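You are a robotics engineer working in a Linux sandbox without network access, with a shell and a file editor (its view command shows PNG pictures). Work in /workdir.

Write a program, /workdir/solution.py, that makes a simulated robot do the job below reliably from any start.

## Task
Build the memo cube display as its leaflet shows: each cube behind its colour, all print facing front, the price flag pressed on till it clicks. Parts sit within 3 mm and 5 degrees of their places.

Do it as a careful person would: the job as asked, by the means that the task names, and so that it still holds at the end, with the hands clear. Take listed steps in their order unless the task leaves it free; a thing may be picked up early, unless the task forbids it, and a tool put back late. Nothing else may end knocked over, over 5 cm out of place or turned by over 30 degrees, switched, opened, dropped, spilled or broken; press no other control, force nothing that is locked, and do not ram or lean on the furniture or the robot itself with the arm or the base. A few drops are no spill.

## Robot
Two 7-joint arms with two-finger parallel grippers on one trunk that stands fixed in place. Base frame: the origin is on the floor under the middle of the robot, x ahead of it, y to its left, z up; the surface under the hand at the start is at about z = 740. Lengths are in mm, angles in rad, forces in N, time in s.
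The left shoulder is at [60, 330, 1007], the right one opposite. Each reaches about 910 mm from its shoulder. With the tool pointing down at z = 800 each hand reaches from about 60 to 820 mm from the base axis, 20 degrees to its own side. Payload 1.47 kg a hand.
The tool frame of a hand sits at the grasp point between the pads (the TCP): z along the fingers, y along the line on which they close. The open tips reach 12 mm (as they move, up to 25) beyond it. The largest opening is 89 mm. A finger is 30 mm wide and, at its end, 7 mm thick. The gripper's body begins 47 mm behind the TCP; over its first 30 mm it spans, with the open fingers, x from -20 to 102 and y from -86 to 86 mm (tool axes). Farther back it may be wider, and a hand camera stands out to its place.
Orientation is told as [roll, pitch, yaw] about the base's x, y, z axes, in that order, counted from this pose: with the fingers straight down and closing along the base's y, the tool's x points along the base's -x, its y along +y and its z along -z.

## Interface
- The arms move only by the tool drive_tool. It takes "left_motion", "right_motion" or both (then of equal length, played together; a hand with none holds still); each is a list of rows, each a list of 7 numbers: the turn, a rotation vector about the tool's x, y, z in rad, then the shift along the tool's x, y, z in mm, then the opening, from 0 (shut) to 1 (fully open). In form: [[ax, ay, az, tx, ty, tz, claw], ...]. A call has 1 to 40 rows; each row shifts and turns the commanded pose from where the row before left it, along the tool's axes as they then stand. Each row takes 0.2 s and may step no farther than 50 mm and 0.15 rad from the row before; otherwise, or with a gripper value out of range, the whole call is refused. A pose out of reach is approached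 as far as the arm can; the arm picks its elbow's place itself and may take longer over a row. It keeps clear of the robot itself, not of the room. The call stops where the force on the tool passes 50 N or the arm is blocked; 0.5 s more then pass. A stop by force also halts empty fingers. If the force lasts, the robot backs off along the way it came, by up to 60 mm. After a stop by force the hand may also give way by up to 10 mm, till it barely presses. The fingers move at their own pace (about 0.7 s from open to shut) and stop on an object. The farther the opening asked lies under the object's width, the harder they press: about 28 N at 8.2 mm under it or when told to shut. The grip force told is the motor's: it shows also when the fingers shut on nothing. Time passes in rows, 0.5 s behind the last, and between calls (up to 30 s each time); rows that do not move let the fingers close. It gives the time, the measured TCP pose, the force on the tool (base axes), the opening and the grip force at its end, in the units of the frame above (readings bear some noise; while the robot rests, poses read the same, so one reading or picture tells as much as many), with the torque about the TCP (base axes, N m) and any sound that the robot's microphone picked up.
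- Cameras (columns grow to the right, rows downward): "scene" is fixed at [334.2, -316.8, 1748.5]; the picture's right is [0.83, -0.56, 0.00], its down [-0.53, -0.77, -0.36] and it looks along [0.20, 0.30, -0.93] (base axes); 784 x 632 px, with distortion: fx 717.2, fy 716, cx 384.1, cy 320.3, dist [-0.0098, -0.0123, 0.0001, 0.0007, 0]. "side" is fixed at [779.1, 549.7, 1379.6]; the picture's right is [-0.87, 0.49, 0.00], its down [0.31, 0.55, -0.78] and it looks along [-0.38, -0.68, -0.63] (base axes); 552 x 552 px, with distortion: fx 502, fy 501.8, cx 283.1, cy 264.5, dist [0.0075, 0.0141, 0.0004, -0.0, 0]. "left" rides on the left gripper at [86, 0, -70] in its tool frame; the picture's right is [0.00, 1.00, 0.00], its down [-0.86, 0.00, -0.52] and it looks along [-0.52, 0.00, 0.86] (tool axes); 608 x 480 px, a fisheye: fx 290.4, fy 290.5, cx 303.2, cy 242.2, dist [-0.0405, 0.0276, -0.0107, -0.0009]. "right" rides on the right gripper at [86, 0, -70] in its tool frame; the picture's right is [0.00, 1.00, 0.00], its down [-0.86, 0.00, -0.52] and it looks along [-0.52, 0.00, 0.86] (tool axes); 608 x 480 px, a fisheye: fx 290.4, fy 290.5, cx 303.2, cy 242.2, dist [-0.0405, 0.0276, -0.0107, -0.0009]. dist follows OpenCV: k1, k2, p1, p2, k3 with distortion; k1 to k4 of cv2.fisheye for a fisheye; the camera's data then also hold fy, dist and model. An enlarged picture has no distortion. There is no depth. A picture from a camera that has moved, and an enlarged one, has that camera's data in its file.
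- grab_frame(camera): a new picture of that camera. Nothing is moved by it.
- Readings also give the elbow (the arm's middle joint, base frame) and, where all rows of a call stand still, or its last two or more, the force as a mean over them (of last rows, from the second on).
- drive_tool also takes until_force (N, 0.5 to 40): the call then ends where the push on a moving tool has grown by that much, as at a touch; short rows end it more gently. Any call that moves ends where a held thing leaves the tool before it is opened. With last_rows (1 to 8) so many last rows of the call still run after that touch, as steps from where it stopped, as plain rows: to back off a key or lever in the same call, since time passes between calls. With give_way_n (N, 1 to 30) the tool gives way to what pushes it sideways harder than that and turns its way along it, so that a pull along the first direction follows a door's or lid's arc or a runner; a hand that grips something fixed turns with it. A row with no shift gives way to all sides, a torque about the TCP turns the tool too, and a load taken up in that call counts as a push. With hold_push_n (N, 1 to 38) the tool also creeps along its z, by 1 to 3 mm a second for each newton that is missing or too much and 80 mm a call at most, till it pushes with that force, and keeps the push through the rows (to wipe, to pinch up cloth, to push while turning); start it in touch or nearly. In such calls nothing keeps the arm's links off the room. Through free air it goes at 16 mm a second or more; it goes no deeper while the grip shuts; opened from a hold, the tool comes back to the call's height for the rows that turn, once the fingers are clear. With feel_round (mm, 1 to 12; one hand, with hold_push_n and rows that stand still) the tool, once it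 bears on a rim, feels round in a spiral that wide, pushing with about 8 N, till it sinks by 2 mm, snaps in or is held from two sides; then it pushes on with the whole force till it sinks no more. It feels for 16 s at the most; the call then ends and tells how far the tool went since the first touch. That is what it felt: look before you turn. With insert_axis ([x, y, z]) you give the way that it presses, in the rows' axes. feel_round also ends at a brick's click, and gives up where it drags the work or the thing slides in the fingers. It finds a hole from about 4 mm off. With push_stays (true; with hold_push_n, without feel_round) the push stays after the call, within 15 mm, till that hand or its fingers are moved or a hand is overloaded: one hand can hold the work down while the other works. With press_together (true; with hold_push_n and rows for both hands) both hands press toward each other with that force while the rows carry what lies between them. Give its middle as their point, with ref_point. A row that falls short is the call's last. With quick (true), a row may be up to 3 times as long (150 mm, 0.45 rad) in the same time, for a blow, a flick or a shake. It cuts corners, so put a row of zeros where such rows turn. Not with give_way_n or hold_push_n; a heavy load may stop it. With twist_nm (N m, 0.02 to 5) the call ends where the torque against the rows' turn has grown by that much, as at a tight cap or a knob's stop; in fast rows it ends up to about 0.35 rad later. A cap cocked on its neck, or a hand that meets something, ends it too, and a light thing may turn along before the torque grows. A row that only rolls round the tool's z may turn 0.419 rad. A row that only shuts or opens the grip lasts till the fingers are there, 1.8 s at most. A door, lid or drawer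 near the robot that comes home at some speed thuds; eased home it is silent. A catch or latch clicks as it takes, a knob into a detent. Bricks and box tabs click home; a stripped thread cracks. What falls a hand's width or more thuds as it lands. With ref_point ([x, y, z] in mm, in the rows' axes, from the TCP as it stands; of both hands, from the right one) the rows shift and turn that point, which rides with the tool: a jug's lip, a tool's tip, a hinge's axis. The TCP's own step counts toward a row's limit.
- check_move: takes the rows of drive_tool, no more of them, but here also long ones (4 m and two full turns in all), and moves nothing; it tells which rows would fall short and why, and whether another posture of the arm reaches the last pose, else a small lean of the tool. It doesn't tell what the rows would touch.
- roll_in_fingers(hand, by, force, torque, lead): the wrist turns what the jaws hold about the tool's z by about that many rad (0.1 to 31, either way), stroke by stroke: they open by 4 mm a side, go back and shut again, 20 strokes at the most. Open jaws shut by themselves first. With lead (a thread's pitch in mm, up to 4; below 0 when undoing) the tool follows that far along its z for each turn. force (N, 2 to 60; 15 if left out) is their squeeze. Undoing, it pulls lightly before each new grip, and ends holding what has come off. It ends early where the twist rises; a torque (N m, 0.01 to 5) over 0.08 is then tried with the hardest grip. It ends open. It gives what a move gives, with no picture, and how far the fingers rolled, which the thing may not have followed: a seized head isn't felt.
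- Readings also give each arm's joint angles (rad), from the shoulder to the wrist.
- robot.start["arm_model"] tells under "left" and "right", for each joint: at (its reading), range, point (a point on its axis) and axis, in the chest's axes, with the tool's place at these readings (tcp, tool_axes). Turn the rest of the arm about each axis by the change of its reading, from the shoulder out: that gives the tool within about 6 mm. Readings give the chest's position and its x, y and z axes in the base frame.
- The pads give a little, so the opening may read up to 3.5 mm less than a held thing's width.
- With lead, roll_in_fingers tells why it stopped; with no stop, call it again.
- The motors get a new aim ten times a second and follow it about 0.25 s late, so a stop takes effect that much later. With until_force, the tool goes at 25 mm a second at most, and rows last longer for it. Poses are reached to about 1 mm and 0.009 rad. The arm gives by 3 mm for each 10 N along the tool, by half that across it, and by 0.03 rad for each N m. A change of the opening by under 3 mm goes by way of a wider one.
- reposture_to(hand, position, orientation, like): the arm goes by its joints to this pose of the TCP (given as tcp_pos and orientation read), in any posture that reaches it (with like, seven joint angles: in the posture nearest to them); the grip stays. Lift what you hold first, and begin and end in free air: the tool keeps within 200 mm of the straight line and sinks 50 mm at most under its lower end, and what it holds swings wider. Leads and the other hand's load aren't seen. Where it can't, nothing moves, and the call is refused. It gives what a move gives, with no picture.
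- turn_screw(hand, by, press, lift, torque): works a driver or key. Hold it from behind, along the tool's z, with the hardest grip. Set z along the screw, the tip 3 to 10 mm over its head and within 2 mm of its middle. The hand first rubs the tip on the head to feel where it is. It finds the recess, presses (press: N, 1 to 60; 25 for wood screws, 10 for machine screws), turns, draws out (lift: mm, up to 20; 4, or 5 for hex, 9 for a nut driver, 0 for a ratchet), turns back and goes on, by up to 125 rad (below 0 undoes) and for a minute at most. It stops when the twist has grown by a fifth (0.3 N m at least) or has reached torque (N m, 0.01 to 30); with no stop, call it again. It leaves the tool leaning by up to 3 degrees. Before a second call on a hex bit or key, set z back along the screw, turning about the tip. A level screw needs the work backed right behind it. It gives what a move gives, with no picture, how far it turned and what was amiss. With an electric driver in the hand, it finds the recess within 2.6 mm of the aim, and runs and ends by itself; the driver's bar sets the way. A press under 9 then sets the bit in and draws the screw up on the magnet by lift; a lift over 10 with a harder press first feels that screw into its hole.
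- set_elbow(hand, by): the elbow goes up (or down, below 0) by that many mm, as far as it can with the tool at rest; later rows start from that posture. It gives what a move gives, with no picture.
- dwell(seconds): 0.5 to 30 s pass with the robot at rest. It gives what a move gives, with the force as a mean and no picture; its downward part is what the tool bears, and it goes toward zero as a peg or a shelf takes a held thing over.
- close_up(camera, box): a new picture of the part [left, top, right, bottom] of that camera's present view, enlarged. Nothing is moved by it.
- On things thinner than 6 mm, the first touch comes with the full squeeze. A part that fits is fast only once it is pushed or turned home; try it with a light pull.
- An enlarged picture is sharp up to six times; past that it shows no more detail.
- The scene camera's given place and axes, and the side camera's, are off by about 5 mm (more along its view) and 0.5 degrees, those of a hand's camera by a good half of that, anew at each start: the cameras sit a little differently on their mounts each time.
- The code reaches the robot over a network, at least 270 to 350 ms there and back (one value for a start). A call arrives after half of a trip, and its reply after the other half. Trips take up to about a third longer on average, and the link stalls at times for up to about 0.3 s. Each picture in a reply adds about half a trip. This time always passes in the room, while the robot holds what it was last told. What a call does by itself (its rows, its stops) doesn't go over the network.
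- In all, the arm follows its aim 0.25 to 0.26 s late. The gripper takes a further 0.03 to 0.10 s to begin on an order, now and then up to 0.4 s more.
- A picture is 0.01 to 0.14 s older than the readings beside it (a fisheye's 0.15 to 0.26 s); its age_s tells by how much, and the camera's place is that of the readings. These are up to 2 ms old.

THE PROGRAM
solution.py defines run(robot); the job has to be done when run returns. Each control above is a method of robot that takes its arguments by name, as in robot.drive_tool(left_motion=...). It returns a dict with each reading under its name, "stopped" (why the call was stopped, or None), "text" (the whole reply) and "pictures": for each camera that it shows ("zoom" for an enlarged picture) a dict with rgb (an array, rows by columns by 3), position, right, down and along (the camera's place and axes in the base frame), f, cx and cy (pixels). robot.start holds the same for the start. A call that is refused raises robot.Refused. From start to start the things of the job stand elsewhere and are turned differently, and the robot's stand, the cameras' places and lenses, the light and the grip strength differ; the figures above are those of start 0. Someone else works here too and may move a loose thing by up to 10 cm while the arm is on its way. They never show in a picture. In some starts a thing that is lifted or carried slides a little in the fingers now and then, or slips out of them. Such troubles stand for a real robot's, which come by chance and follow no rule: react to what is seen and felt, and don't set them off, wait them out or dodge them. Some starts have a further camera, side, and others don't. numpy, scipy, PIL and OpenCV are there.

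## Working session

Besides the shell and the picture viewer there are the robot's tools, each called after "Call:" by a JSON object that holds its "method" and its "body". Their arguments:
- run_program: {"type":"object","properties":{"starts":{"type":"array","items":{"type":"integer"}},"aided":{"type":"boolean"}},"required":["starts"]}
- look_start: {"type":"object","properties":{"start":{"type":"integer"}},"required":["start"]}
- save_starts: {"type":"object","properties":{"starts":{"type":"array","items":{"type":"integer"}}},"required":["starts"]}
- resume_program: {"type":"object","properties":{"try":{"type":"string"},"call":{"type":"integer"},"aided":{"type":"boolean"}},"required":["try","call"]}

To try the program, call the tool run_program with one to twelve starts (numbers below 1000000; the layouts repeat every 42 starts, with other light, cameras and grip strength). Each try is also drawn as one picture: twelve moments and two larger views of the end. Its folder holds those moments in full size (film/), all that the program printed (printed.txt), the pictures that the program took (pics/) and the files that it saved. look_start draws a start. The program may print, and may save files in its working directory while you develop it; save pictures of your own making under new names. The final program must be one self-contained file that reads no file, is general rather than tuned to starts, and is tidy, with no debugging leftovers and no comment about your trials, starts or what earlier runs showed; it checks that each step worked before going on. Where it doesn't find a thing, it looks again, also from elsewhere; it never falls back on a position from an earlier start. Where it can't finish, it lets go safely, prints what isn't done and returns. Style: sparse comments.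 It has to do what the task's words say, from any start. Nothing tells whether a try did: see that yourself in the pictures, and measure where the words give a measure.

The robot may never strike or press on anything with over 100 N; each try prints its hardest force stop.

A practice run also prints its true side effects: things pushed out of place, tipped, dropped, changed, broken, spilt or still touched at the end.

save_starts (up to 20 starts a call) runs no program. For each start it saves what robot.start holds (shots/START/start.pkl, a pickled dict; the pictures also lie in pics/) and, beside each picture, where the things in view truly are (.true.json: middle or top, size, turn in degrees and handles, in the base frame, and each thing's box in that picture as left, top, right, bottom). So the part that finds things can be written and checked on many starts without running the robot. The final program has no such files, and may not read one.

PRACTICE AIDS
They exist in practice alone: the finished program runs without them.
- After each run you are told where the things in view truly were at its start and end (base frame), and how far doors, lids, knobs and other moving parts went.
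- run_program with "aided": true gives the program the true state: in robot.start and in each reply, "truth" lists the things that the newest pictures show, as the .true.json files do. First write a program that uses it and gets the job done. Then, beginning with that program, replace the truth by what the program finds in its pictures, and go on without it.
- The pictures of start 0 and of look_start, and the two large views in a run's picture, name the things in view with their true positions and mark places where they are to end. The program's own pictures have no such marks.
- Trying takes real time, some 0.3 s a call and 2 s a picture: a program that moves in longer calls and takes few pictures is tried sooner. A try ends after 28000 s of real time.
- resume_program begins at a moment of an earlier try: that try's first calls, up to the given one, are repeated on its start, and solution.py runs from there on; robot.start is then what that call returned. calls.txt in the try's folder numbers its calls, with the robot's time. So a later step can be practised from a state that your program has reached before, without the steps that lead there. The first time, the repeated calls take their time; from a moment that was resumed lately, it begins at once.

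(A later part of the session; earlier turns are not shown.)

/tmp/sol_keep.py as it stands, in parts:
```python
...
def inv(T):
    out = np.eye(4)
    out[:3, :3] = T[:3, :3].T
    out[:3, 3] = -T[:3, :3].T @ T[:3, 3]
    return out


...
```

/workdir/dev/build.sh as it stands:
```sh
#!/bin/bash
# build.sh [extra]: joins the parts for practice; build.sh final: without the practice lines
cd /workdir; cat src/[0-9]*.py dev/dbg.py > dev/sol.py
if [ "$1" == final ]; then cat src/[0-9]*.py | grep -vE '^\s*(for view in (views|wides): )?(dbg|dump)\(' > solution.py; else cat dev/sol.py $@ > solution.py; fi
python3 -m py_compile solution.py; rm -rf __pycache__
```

```bash
cd /workdir && ls && ls runs | tail -20 && cat src/70_job.py
```

```text
dev
out
pics
runs
shots
solution.py
src
src_old1
src_old2
src_old3
src_old4
src_old5
src_old6
src_old7
start0
026_start128
026_start129
026_start130
026_start131
026_start132
026_start133
026_start149
026_start150
027_start130
027_start134
027_start135
027_start136
027_start137
027_start138
027_start139
027_start140
027_start141
027_start142
027_start143
027_start144


# ---------------------------------------------------------------- handling the parts

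class Hands(Bench):
    """Picks parts up, turns them upright and sets them down."""

    def crowding(self, tool, width, things, unknown=True):
        """A penalty for how near the hand comes to the other things."""
        hand = hand_shape(round(width))
        points = apply(tool, np.vstack([hand.skin, hand.points[::2]]))
        away, least = points[:, 2] - TABLE + 5, 9.0
        for shape, T in things:
            local = apply(inv(T), points)
            near = ((local > shape.low - 9) & (local < shape.high + 9)).all(1)
            if near.any():
                away[near] = np.minimum(away[near], shape.depths(local[near]).min(1) + 1)
                least = min(least, hand.depths(apply(inv(tool) @ T, shape.points)).min())
        low = points[points[:, 2] < 900]
        doubt = np.clip(7 - self.space.room(low), 0, 9) if unknown and len(low) else 0
        return (np.sum(np.clip(9 - away, 0, 9) ** 3 / 400 + 3 * (away < 0.5)) + np.sum(doubt ** 3 / 600)
                + 40 * np.clip(2 - least, 0, 4))

    def choose(self, shape, T, goal=None, giver=None):
        """The best way to take the part from T, or from the giver, (and to the goal): its cost, the arm and the grip."""
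        arms, things, options = (self.left, self.right), self.known(), []
        if not stands(shape, T):
            things = things + self.holders()
        if giver:
            arms, things = [self.other(giver)], [(hand_shape(round(giver.width)), giver.pose)]
        for arm, grip in itertools.product(arms, top_grips(shape) + side_grips(shape)):
            direct = grip.side is UP and goal is not None
            tools = [T @ grip.hold] + ([goal @ grip.hold] if direct else [])
            slant = np.arccos(np.clip([(T[:3, :3] @ grip.side)[2], -tools[0][2, 2]], -1, 1))
            if slant.max() > 0.95 or direct and abs(grip.hold[1, 1]) < 0.9:
                continue
            if min(arm.spare_reach(raised(tool, 50)) for tool in tools) > 3:
                cost = grip.cost + sum(map(arm.strain, tools)) + (arm is not self.nearest(T[:3, 3])) + 20 * slant[0] ** 2
                cost += self.crowding(tools[0] @ shift(z=-6 * by_edges(shape, grip)), grip.width + 10, things)
                gaps = [apart(tools[0], tool) for tool in self.missed]
                cost += sum(35 * np.exp(-(angle / 0.5) ** 2) for distance, angle in gaps if distance < 40)
                if direct:
                    cost += self.crowding(raised(tools[1], 20 * (shape is FENCE)), grip.width + 8, self.display()[1:], False)
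                options.append((cost, arm, grip))
        options.sort(key=lambda option: option[0])
        dbg('options', [(round(c, 1), a.side[0], g.hold[:3, 3].round().tolist(), g.width) for c, a, g in options[:3]])
        return options[0] if options else (np.inf, None, None)

    def take(self, arm, shape, T, grip, others):
        """Comes to the part from the grip's side and shuts the fingers on it."""
        arm.opening, edges = grip.width + 10, by_edges(shape, grip)
        arm.travel(arm.within_reach(shift(*T[:3, :3] @ grip.side * 85) @ T @ grip.hold))
        T = self.check(arm, shape, T, others)
        T = level(T) if stands(shape, T) and shape not in HOLDERS else T
        tool, out = T @ grip.hold, T[:3, :3] @ grip.side
        over = shift(*out * (((shape.corners - grip.hold[:3, 3]) @ grip.side).max() + 36)) @ tool
        arm.feel(over, 5.0)
        arm.settle(over, [(0, 0, 20)])
        # The tips go forward as the fingers shut; at a plate's edges they are to end on what it lies on.
        advance = fingertip(grip.width) - fingertip(arm.opening)
        way = out @ (tool - arm.pose)[:3, 3] - (advance + 2) * edges
        if arm.feel(shift(*out * way) @ arm.aim, 1.5 if edges else 3.0, 3.0 + 3 * edges):
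            dbg('touched', delta(tool, arm.pose), arm.reading('ft_force'))
            arm.line(shift(*out * (advance - 0.5 * edges)) @ arm.aim)
        self.check(arm, shape, T, others)
        arm.grip(max(0.0, grip.width - 12))
        dbg('grip', arm.width, arm.reading('grasp_force'), arm.reading('ft_force'), delta(tool, arm.pose))
        if abs(arm.width - grip.width + 0.3) > 1.5 + grip.width / 20:
            arm.grip(grip.width + 10)
            raise Trouble(f'the {shape.name} is not in the fingers')
        arm.load, arm.held, arm.span = shape, inv(grip.hold), grip.width
        arm.held[[0, 2], 3] = (inv(arm.pose) @ T)[[0, 2], 3]

    def pick(self, arm, shape, T, grip):
        if arm is None:
            raise Trouble(f'no hand can take the {shape.name}')
        if stands(shape, T):
            self.origins.append((shape, T))
        self.missed.append(T @ grip.hold)
        self.take(self.use(arm), shape, T, grip, self.known())
        self.missed.clear()
        arm.line(shift(*T[:3, :3] @ grip.side * 25) @ arm.aim, 5.0)

    def hand_over(self, giver, goal):
        """Turns upright what one hand holds from the side and takes it from above with the other; gives that hand."""
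        shape, hold = giver.load, inv(giver.held)
        start = tool_at((450, giver.sign * 120, 1060), PI)
        giver.travel(start, start[2, 3])
        stops = [start, shift(450, 0, 1040) @ turn(-giver.sign * PI / 2) @ tool_at((0, 0, 0), PI)]
        try:
            giver.through(stops[1:])
            upright = turn(z=-giver.sign * PI / 2 - np.arctan2(*hold[1::-1, 2])) @ hold
            joint = giver.reading('joint angles')[6]
            roll = giver.sign * (joint - wrap(joint - giver.sign * yaw_of(inv(stops[1]) @ upright)))
            stops += [stops[1] @ turn(z=roll * share) for share in (0.5, 1)]
            giver.through(stops[2:])
            T = giver.carried
            _, taker, grip = self.choose(shape, T, goal, giver)
            if taker is None:
                raise Trouble(f'the {shape.name} cannot be handed over')
            views, taker.opening = [], 0.0
            for aside in (130, 0):
                taker.travel(shift(0, -giver.sign * aside, 85) @ T @ grip.hold)
                views.append(self.rig.zoom(taker.side, apply(T, shape.corners), 20))
            frame = T @ shift(*apply(hold, (0, 0, 20)))
            for span in ((8, 8, 8, 0, 0, 0), (0, 0, 0, 15, 8, 8), (4, 4, 4, 0, 0, 0)):
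                T = search(shape, T, views, span, frame=frame)
            T, _ = fit(shape, T, views, (3, 3, 3, 4, 4, 4), frame=frame)
            dbg('shown', round(_, 2), delta(giver.carried, T), err(self.rig, shape, T))
            for view in views: dump(view, 'shown', shape, T)
            self.take(taker, shape, T, grip, [])
            giver.load = None
            giver.grip(giver.span + 12)
            giver.line(giver.aim @ shift(z=-90), 15.0)
        finally:
            taker = self.other(giver)
            if taker.load:
                taker.line(raised(taker.aim, 70))
                taker.travel(shift(y=taker.sign * 260) @ taker.aim)
            else:
                taker.park()
            giver.through([shift(y=giver.sign * 90) @ T for T in stops[::-1]])
        return self.use(taker)

    def release(self, arm):
        arm.load = None
        arm.grip(arm.span + 8)
        arm.line(raised(arm.aim, 70), 20.0)

    def clearance(self, points):
        """How far each point lies from the known things and the holders."""
        return np.min([shape.depths(apply(inv(T), points)).min(1) for shape, T in self.known() + self.holders()], 0)

    def free_spot(self, shape, T, hold):
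        """A place on the table with room for the part and for the hand that holds it so."""
        spots = grid(range(330, 640, 15), range(-330, 330, 15), [TABLE]).reshape(-1, 3)
        room = np.minimum(FreeSpace([self.rig.look('scene')], []).room(spots), self.clearance(spots + 5 * UP))
        tools = [raised(resting(shape, T, spot) @ hold, 60) for spot in spots]
        reach = np.array([min(arm.spare_reach(tool) for arm in (self.left, self.right)) for tool in tools])
        merit = np.minimum(room, shape.radius + 45) + np.minimum(reach, 30) - norm(spots - self.base[:3, 3]) / 50
        return spots[np.argmax(merit)]

    def way_out(self, shape, T):
        """The shift along the table that brings a part to where it can be taken, if there is one."""
        outline, options = apply(T, shape.points[::3]), [(np.inf, None)]
        for yaw, length in itertools.product(np.arange(16) * PI / 8, (50, 85, 120)):
            way = apply(turn(z=yaw), (length, 0, 0))
            swept = np.vstack([outline + way * share + 2 * UP for share in np.linspace(0.1, 1, 10)])
            end = (outline + way) * (1, 1, 0) + (TABLE + 5) * UP
            room = np.minimum(self.clearance(end), self.space.room(end))
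            cost = 300 * np.clip(-self.clearance(swept), 0, 5).mean() + np.clip(40 - room, 0, 40).mean() + length / 30
            if cost < 30:
                options.append((cost + min(self.choose(shape, shift(*way) @ T)[0], 300) / 10, way))
        dbg('way out', min(options, key=lambda option: option[0]))
        return min(options, key=lambda option: option[0])[1]

    def drag(self, shape, T, way):
        """Draws a part along, with the shut fingertips pressed on it."""
        face = apply(T, shape.skin[shape.skin_normals @ T[2, :3] > 0.5])
        arm, things, options = self.use(self.nearest(face[0])), self.known() + self.holders(), []
        for point, yaw in itertools.product(face[::1 + len(face) // 12], np.arange(8) * PI / 4):
            tool = tool_at(point + fingertip(0) * UP, yaw)
            cost = sum(self.crowding(shift(*way * share + 6 * UP) @ tool, 0, things) for share in (0, 0.3, 0.7))
            aside = norm(point - face.mean(0) - 8 * unit(way)) / shape.radius
            options.append((cost + arm.strain(tool) + 20 * aside, tool))
        cost, tool = min(options, key=lambda option: option[0])
        dbg('drag', round(cost, 1), tool[:3, 3].round())
        self.drops[shape].append(face.mean(0) + way / 2)
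        arm.opening = 0.0
        arm.travel(arm.within_reach(raised(tool, 60)))
        arm.feel(raised(tool, 15), 5.0)
        arm.line(raised(tool, -5), 2.0, until_force=3)
        arm.follow(arm.path(arm.aim, shift(*way) @ arm.aim, 3.0), hold_push_n=5)
        dbg('dragged', arm.pose[:3, 3].round(), arm.reading('ft_force'), tail(self.rig))
        arm.line(raised(arm.aim, 60))

    def set_down(self, arm, T):
        """Lowers what the arm holds to T, till it touches, and lets go."""
        self.carry(arm, raised(T, 25))
        arm.line(raised(arm.aim, -32), 2.0, until_force=4)
        self.release(arm)

    def put_away(self, arm, back):
        """Frees the hand: an upright part may go back to where it stood, any other goes onto the table."""
        shape, T = arm.load, arm.carried
        origin = dict(self.origins).get(shape)
        if back and T[2, 2] > 0.9 and origin is not None:
            T = origin
        else:
            T = resting(shape, T, self.free_spot(shape, T, inv(arm.held)))
        self.drops[shape].append(apply(T, shape.middle))
        self.set_down(self.use(arm), T)

    def carry(self, arm, goal):
        """Takes the held part to the goal, just over what stands on the way."""
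        shape, start, floor = arm.load, arm.aim @ arm.held, TABLE + 75
        stops = np.array([(min(T[0, 3], x), T[1, 3], floor) for T in (start, goal) for x in (540, np.inf)])
        way = np.linspace(stops[:, None], stops, 8).reshape(-1, 3)
        for other, T in self.known():
            skin = apply(T, other.skin)
            if norm(skin[:, None, :2] - way[:, :2]).min() < shape.radius + 30:
                floor = max(floor, skin[:, 2].max() + 14)
        if self.space.room(way).min() < 30:
            floor = max(floor, TABLE + 140)
        dbg('carry', round(floor))
        tool = goal @ inv(arm.held)
        hanging = tool[2, 3] - apply(goal, shape.corners)[:, 2].min()
        arm.travel(arm.within_reach(tool), 0 if apart(start, goal)[0] < 70 else floor + hanging)

    def relay(self, shape, T):
        """Stands a cube on a free spot, label up, from which it can be taken to its bay."""
        _, arm, grip = self.choose(shape, T)
        self.overview()
        spot = self.free_spot(shape, T, grip.hold if arm else DOWN)
        dbg('relay', spot)
        self.pick(arm, shape, T, grip)
        if grip.side is not UP:
            arm = self.hand_over(arm, None)
        T = resting(shape, arm.carried, spot)
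        self.set_down(arm, T)
        self.note(shape, T)


# ---------------------------------------------------------------- the job

class Job(Hands):
    """Fits the parts into the base."""

    snaps = 0

    def sight(self, arm, watcher, needed=0.4):
        """Measures the base and how the part lies in the hand now; gives the views of the base."""
        shape, T, others, slack = arm.load, arm.carried, self.display(), np.full(6, 0.01)
        of_base = self.views_of_base(arm, watcher, shape, T, needed)
        frame, views = T @ shift(*apply(inv(arm.held), (0, 0, 15))), [] if shape is FLAG else of_base[1:]
        if shape is FLAG:
            slack[::2] = 0.15, 4, 1
        elif views or is_cube(shape):
            slack[::2] = 4
        if shape is not HEADER:
            slack[1::2] = 1, 0.5, 1
            views = [self.rig.zoom(arm.side, apply(T, shape.corners), 8), *views]
            T = search(shape, T, views[:1], (0, 1.4, 0, 0, 0, 0.7), frame=frame)
        slid = T
        for span in ((12, 0, 12, 0, 14, 0), (3, 0, 3, 0, 3, 0)):
            slid = search(shape, slid, views[-1:], np.multiply(span, slack > 0.2), others, frame, shape is HEADER)
        T, support = best_fit(fit(shape, U, views, slack, others, frame) for U in (T, slid))
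        dbg('in hand', round(support, 2), delta(arm.carried, T), err(self.rig, shape, T))
        for view in views: dump(view, 'held', shape, T)
        if support < 0.36:
            raise Trouble(f'the {shape.name} is not seen in the hand')
        arm.held = inv(arm.pose) @ T
        return of_base

    def insert(self, arm, goal):
        """Takes the part through its gates, lifting it and trying beside where it meets a rim."""
        shape, held = arm.load, arm.held
        side, half = -1 if shape is DIVIDER else np.sign(held[0, 0]), shape.high[0]
        ends = np.array([(side * half, 0, 0), (-side * half, 0, 0)])

        def tool(inward, lead_y, trail_y, lead_z, trail_z):
            slant = np.array([0, trail_z - lead_z, lead_y - trail_y]) * side / (2 * half)
            return goal @ pose((-side * inward, (lead_y + trail_y) / 2, (lead_z + trail_z) / 2), slant) @ inv(held)

        first = tool(GATES[shape][0].inward, 0, 0, *np.add(GATES[shape][0].before, 2))
        arm.settle(first, apply(held, ends[:1]))
        fix, offset, drift, clear = arm.aim @ inv(first), np.zeros(3), np.zeros(3), 0.0
        miss = np.zeros(3)
        for gate in GATES[shape]:
            last, way = gate.after[0] < 0, unit(gate.ways[0])
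            for steps in PECKS:
                if not last and norm(arm.reading('ft_force')[:2]) < 2:
                    drift += 0.6 * way * (way @ miss)
                aside = offset + np.dot(steps, gate.ways) + gate.inward * ALONG
                start, end = (fix @ tool(*aside - drift, *z) for z in (gate.before, gate.after))
                start = at_least(start, clear)
                arm.follow([at_least(arm.aim, start[2, 3]), start, start])
                count = int(np.subtract(gate.before, gate.after).max() / (2 if gate.before[0] > 15 > gate.after[1] else 1))
                stopped = arm.drive([between(start, end, (i + 1) / count) for i in range(count)], until_force=gate.force)
                along, across, heights = (apply(inv(goal) @ arm.carried, ends) - ends).T
                miss = np.array([-side * along.mean(), *across]) - aside
                dbg('  peck', steps, (apply(inv(goal) @ arm.carried, ends) - ends).round(1).tolist(), bool(stopped), arm.reading('ft_force') @ goal[:3, :3], 'miss', miss.round(1), drift.round(1))
                free = not stopped and arm.reading('ft_force')[2] < 2
                if free and heights.max() < -3:
                    raise Trouble(f'the {shape.name} met no seat')
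                if free and not last or (heights < gate.passed).all():
                    offset, clear = aside - gate.inward * ALONG, 0.0
                    break
                clear = arm.pose[2, 3] + 2
            else:
                raise Trouble(f'the {shape.name} did not go in')

    def click(self, arm, goal, force):
        """Presses the flag on, holding it over its place against the arm's give, till it snaps."""
        place = arm.pose
        for _ in range(16):
            if self.rig.snaps > self.snaps or arm.reading('ft_force')[2] > force:
                break
            arm.line(shift(*(place - arm.pose)[:2, 3], -2.5) @ arm.aim)
            dbg('  click', (inv(goal) @ arm.carried)[:3, 3].round(1), (arm.aim - arm.pose)[:3, 3].round(1), arm.reading('ft_force') @ goal[:3, :3])
            if (inv(goal) @ arm.carried)[2, 3] < -5 and arm.reading('ft_force')[2] < 3:
                raise Trouble('the price flag missed the tab')
        arm.line(raised(place, arm.pose[2, 3] - place[2, 3]))

    def board_in(self, views, shape, others=()):
        """The pose of the header board, which may lean in its slot."""
        board = self.base @ SEATS[HEADER]
        others = [*(thing for thing in self.display() if thing[0] is not HEADER), *others]
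        tries = [search(shape, board, views, (2, 0, 0, 5, 0, 0), others)]
        tries += [board @ turn(lean) for lean in (-0.035, 0, 0.035)]
        T, support = best_fit(fit(shape, T, views, (1, 0.5, 0.5, 4, 0.3, 0.5), others) for T in tries)
        dbg('board', round(support, 2), delta(board, T))
        for view in views: dump(view, 'board', HEADER, T)
        if support < 0.36:
            raise Trouble('the header board is not seen in its slot')
        return T

    def straighten(self, arm, watcher):
        """Lets go of the flag with the board upright, and takes hold again while it leans."""
        lean = 0.0
        for attempt in range(4):
            tool = self.base @ shift(y=-lean) @ SEATS[FLAG] @ inv(arm.held)
            if attempt:
                arm.opening = 26.0
                arm.line(raised(tool, 60))
                arm.feel(raised(tool, 8), 4.0)
                arm.grip(0.0)
            arm.settle(raised(tool, arm.pose[2, 3] - tool[2, 3]), [(0, 0, 0)])
            self.release(arm)
            board = self.board_in(self.views_of_base(arm, watcher, FLAG, self.base @ SEATS[FLAG]), SIGN)
            off = apply(inv(self.base) @ board, (0, 0, HEADER_TOP + 32))[1] - HEADER_Y
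            dbg('lean', round(off, 1))
            if abs(off) < 1.8:
                break
            lean += 0.7 * np.sign(off)

    def press(self, arm, point, yaw):
        """Presses on a spot with the shut fingers."""
        tool = min((tool_at(point, yaw + d) @ shift(z=-fingertip(0)) for d in (0, PI)), key=arm.strain)
        arm.opening = 0.0
        arm.travel(raised(tool, 32), tool[2, 3] + 60)
        arm.line(raised(tool, -3), 2.0, until_force=8)
        dbg('press', round(arm.pose[2, 3] - tool[2, 3], 1), arm.reading('ft_force'))
        arm.line(raised(arm.aim, 60))

    def confirm_facing(self, arm, views):
        T = facing(arm.load, arm.carried, views, self.display(), 0.13)
        if apart(T, arm.carried)[1] > 1:
            arm.held = inv(arm.pose) @ T
            raise Trouble(f'the {arm.load.name} faces the wrong way')

    def fit_fence(self, arm, watcher, views):
        self.order = patch_colours(arm.carried, views[1:] or views, self.display()) or self.order
        self.insert(arm, self.base @ SEATS[FENCE])
        self.sight(arm, watcher)
        ends = apply(inv(self.base @ SEATS[FENCE]) @ arm.carried, [(-113, 0, 0), (113, 0, 0)])
        dbg('ends', ends.round(1).tolist())
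        if ends[:, 2].max() > 22.5:
            raise Trouble('the fence rests on a wall')

    def fit_flag(self, arm, views):
        goal = self.board_in(views, HEADER, [(FLAG, arm.carried)]) @ shift(TAB_X, 0, HEADER_TOP)
        self.snaps = self.rig.snaps
        self.insert(arm, goal)
        for force in (30, 40):
            self.click(arm, goal, force)
            if self.rig.snaps > self.snaps:
                return
        if (inv(goal) @ arm.carried)[2, 3] > 2:
            raise Trouble('the price flag did not click')
        print('the price flag is down on its tab, but no click was heard')

    def carry_in(self, arm, seat):
        """Brings the held part over its seat, measures both and fits it in; gives the hand that watched."""
        shape, watcher, needed = arm.load, None, 0.6
        above = seat @ shift(z=GATES[shape][0].before[0] + (40 if shape is FENCE else 24))
        for _ in range(4):
            try:
                if watcher and apart(arm.carried, self.base @ above)[1] > 1:
                    watcher.park()
                    watcher = None
                self.carry(arm, self.base @ above)
                watcher = watcher or (None if is_cube(shape) else self.post(arm))
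                try:
                    views = self.sight(arm, watcher, needed)
                except Trouble:
                    watcher = None
                    self.spot_base()
                    needed = 0.4
                    raise
                if shape in (DIVIDER, FENCE) and views[1:]:
                    self.confirm_facing(arm, views[1:])
                if shape is FENCE:
                    self.fit_fence(arm, watcher, views)
                elif shape is FLAG:
                    self.fit_flag(arm, views)
                else:
                    self.insert(arm, self.base @ seat)
                return watcher
            except Trouble as trouble:
                if not arm.load:
                    raise
                print(trouble)
                dbg('TROUBLE', trouble)
        raise Trouble(f'the {shape.name} is put back')

    def seated(self, shape, seat, T):
        distance, angle = apart(self.base @ seat @ shift(*shape.middle), T @ shift(*shape.middle))
        return distance < 3.2 and angle < 0.07

    def fetch(self, shape, seat, drops_first):
        """Finds a part and gets it upright into a hand; gives that hand, or None if the part is in its seat."""
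        for attempt in range(6):
            T = self.find(shape, drops_first)
            self.forget(T)
            if shape is not FLAG and self.seated(shape, seat, T):
                return None
            cost, arm, grip = self.choose(shape, T, self.base @ seat)
            limit = 200 if stands(shape, T) else 60
            cramped = cost > limit and not holder(shape, T) and self.choose(shape, T)[0] > limit
            way = self.way_out(shape, T) if cramped else None
            drops_first = way is not None
            if way is not None:
                self.drag(shape, T, way)
            elif is_cube(shape) and (cost > 30 + 60 * attempt or grip.side is not UP):
                self.relay(shape, T)
            else:
                self.pick(arm, shape, T, grip)
                return arm if grip.side is UP else self.hand_over(arm, self.base @ seat)
        raise Trouble(f'the {shape.name} could not be taken')

    def mount(self, arm, seat):
        """Fits the held part into its seat and sees that it sits there."""
        shape = arm.load
        watcher = self.carry_in(arm, seat)
        if shape is FLAG:
            try:
                self.straighten(arm, watcher)
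            except Trouble as trouble:
                print('the header board may lean:', trouble)
            return
        self.release(arm)
        self.drops[shape].append(apply(self.base @ seat, shape.middle))
        if shape is FENCE:
            self.press(arm, apply(self.base @ seat, (BAYS[1], 0, 24)), yaw_of(self.base))
        views = self.views_of_base(arm, watcher, shape, self.base @ seat)
        tries = [search(shape, raised(self.base @ seat, up), views, (0, 0, 8, 4, 8, 0), self.display()) for up in (4, 18)]
        fits = [fit(shape, U, views, (1, 1, 3, 3, 3, 1), self.display()) for U in (self.base @ seat, *tries)]
        T, support = max(fits, key=lambda found: found[1] + 0.06 * self.seated(shape, seat, found[0]))
        dbg('placed', round(support, 2), delta(self.base @ seat, T), err(self.rig, shape, T))
        for view in views: dump(view, 'after', shape, T)
        if support < 0.43 or not self.seated(shape, seat, T):
            self.perched = T
            raise Trouble(f'the {shape.name} does not sit right')
        self.drops[shape].pop()

    def read_fence(self):
        """Looks at the mounted fence from the front for the order of its colours."""
        T = self.base @ SEATS[FENCE]
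        for aside, arm in itertools.product((0, 0.5, -0.5), (self.left, self.right)):
            tool = arm.watching(T[:3, 3], yaw_of(T) + PI / 2 + aside, 1.0, 280)
            with contextlib.suppress(Trouble):
                self.use(arm).travel(arm.within_reach(at_least(tool, HIGH - 15)))
                self.order = patch_colours(T, [self.rig.zoom(arm.side, apply(T, FENCE.corners))], self.display()[:-1])
            if self.order:
                return
        raise Trouble('the colours on the fence were not read')

    def recover(self):
        """Frees and parks both hands."""
        self.loose = [thing for thing in self.loose if stands(*thing)]
        for arm in (self.left, self.right):
            with contextlib.suppress(Trouble):
                arm.line(at_least(arm.aim, HIGH - 40), 20.0)
        for back, arm in itertools.product((True, False), (self.left, self.right)):
            with contextlib.suppress(Trouble):
                if arm.load:
                    self.put_away(arm, back)
        for arm in (self.left, self.right, self.left):
            with contextlib.suppress(Trouble):
                arm.park()

    def step(self, shape, seat):
        for attempt in range(7):
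            try:
                dbg('====', shape.name, round(self.rig.readings['time_s']))
                if arm := self.fetch(shape, seat, drops_first=attempt > 0):
                    self.mount(arm, seat)
                self.add(shape, seat)
                return
            except Trouble as trouble:
                print(trouble)
                dbg('TROUBLE', trouble)
                if isinstance(trouble, Astray):
                    self.drops[shape].append(trouble.spot)
                self.recover()
                if isinstance(trouble, Hopeless):
                    break
        raise Trouble(f'the {shape.name} is not in place')

    def begin(self):
        for _ in range(4):
            try:
                return self.prepare()
            except Trouble as trouble:
                print(trouble)
                self.recover()
        raise Trouble('the base is not to be found')

    def build(self):
        self.begin()
        for x in (-PITCH, 0, PITCH):
            self.step(DIVIDER, pose((x, np.mean(SLOT_Y), SLOT_FLOOR), (0, 0, -PI / 2)))
        self.step(FENCE, SEATS[FENCE])
        if self.order is None:
            self.read_fence()
        for colour, x in zip(self.order, BAYS):
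            self.step(CUBES[colour], shift(x, (FENCE_Y + 1.5 + BACK_Y) / 2, FLOOR))
        self.step(HEADER, SEATS[HEADER])
        self.step(FLAG, SEATS[FLAG])

    def undone(self):
        self.loose = []
        return [shape.name for shape in PARTS for _ in range(self.missing(shape))]


def run(robot):
    job = Job(Rig(robot))
    try:
        job.build()
    except Trouble as trouble:
        print(f'Not finished: {trouble}. Not fitted: {", ".join(job.undone())}.')
    finally:
        job.recover()
```

```bash
cd /workdir && python3 - <<'E'
p='src/70_job.py'
s=open(p).read()
s=s.replace("""        fix, offset, drift, clear = arm.aim @ inv(first), np.zeros(3), np.zeros(3), 0.0
        miss = np.zeros(3)
""","""        fix, clear = arm.aim @ inv(first), 0.0
        offset, drift, miss = np.zeros((3, 3))
""")
open(p,'w').write(s)
E
dev/build.sh && python3 -c "import ast;ast.parse(open('solution.py').read())" && wc -l solution.py && cat dev/t21.py && cat dev/lg
```

```text
2039 solution.py
# pecks per insertion
import glob,re,collections,sys,numpy as np
S=collections.defaultdict(list); T=collections.Counter()
for f in sorted(glob.glob(f'/workdir/runs/{sys.argv[1]}/log.txt')):
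    n=0;name=None
    for l in open(f):
        if m:=re.search(r'==== (.*) \d+',l):
            if n: S[name].append(n)
            name=m[1].split()[-1]; n=0
        n+='peck' in l
        if 'TROUBLE' in l: T[re.sub(r'\w+ cube','cube',l.split('TROUBLE')[1].strip())]+=1
    if n: S[name].append(n)
for k,v in S.items(): print(k,len(v),'mean',round(np.mean(v),2),'90%',np.percentile(v,90),'max',max(v))
print(T.most_common())
#!/bin/bash
grep -vE "settle|  at |survey|near |neighbour|elbow" /workdir/runs/$1/log.txt | cut -c1-${2:-210}
```

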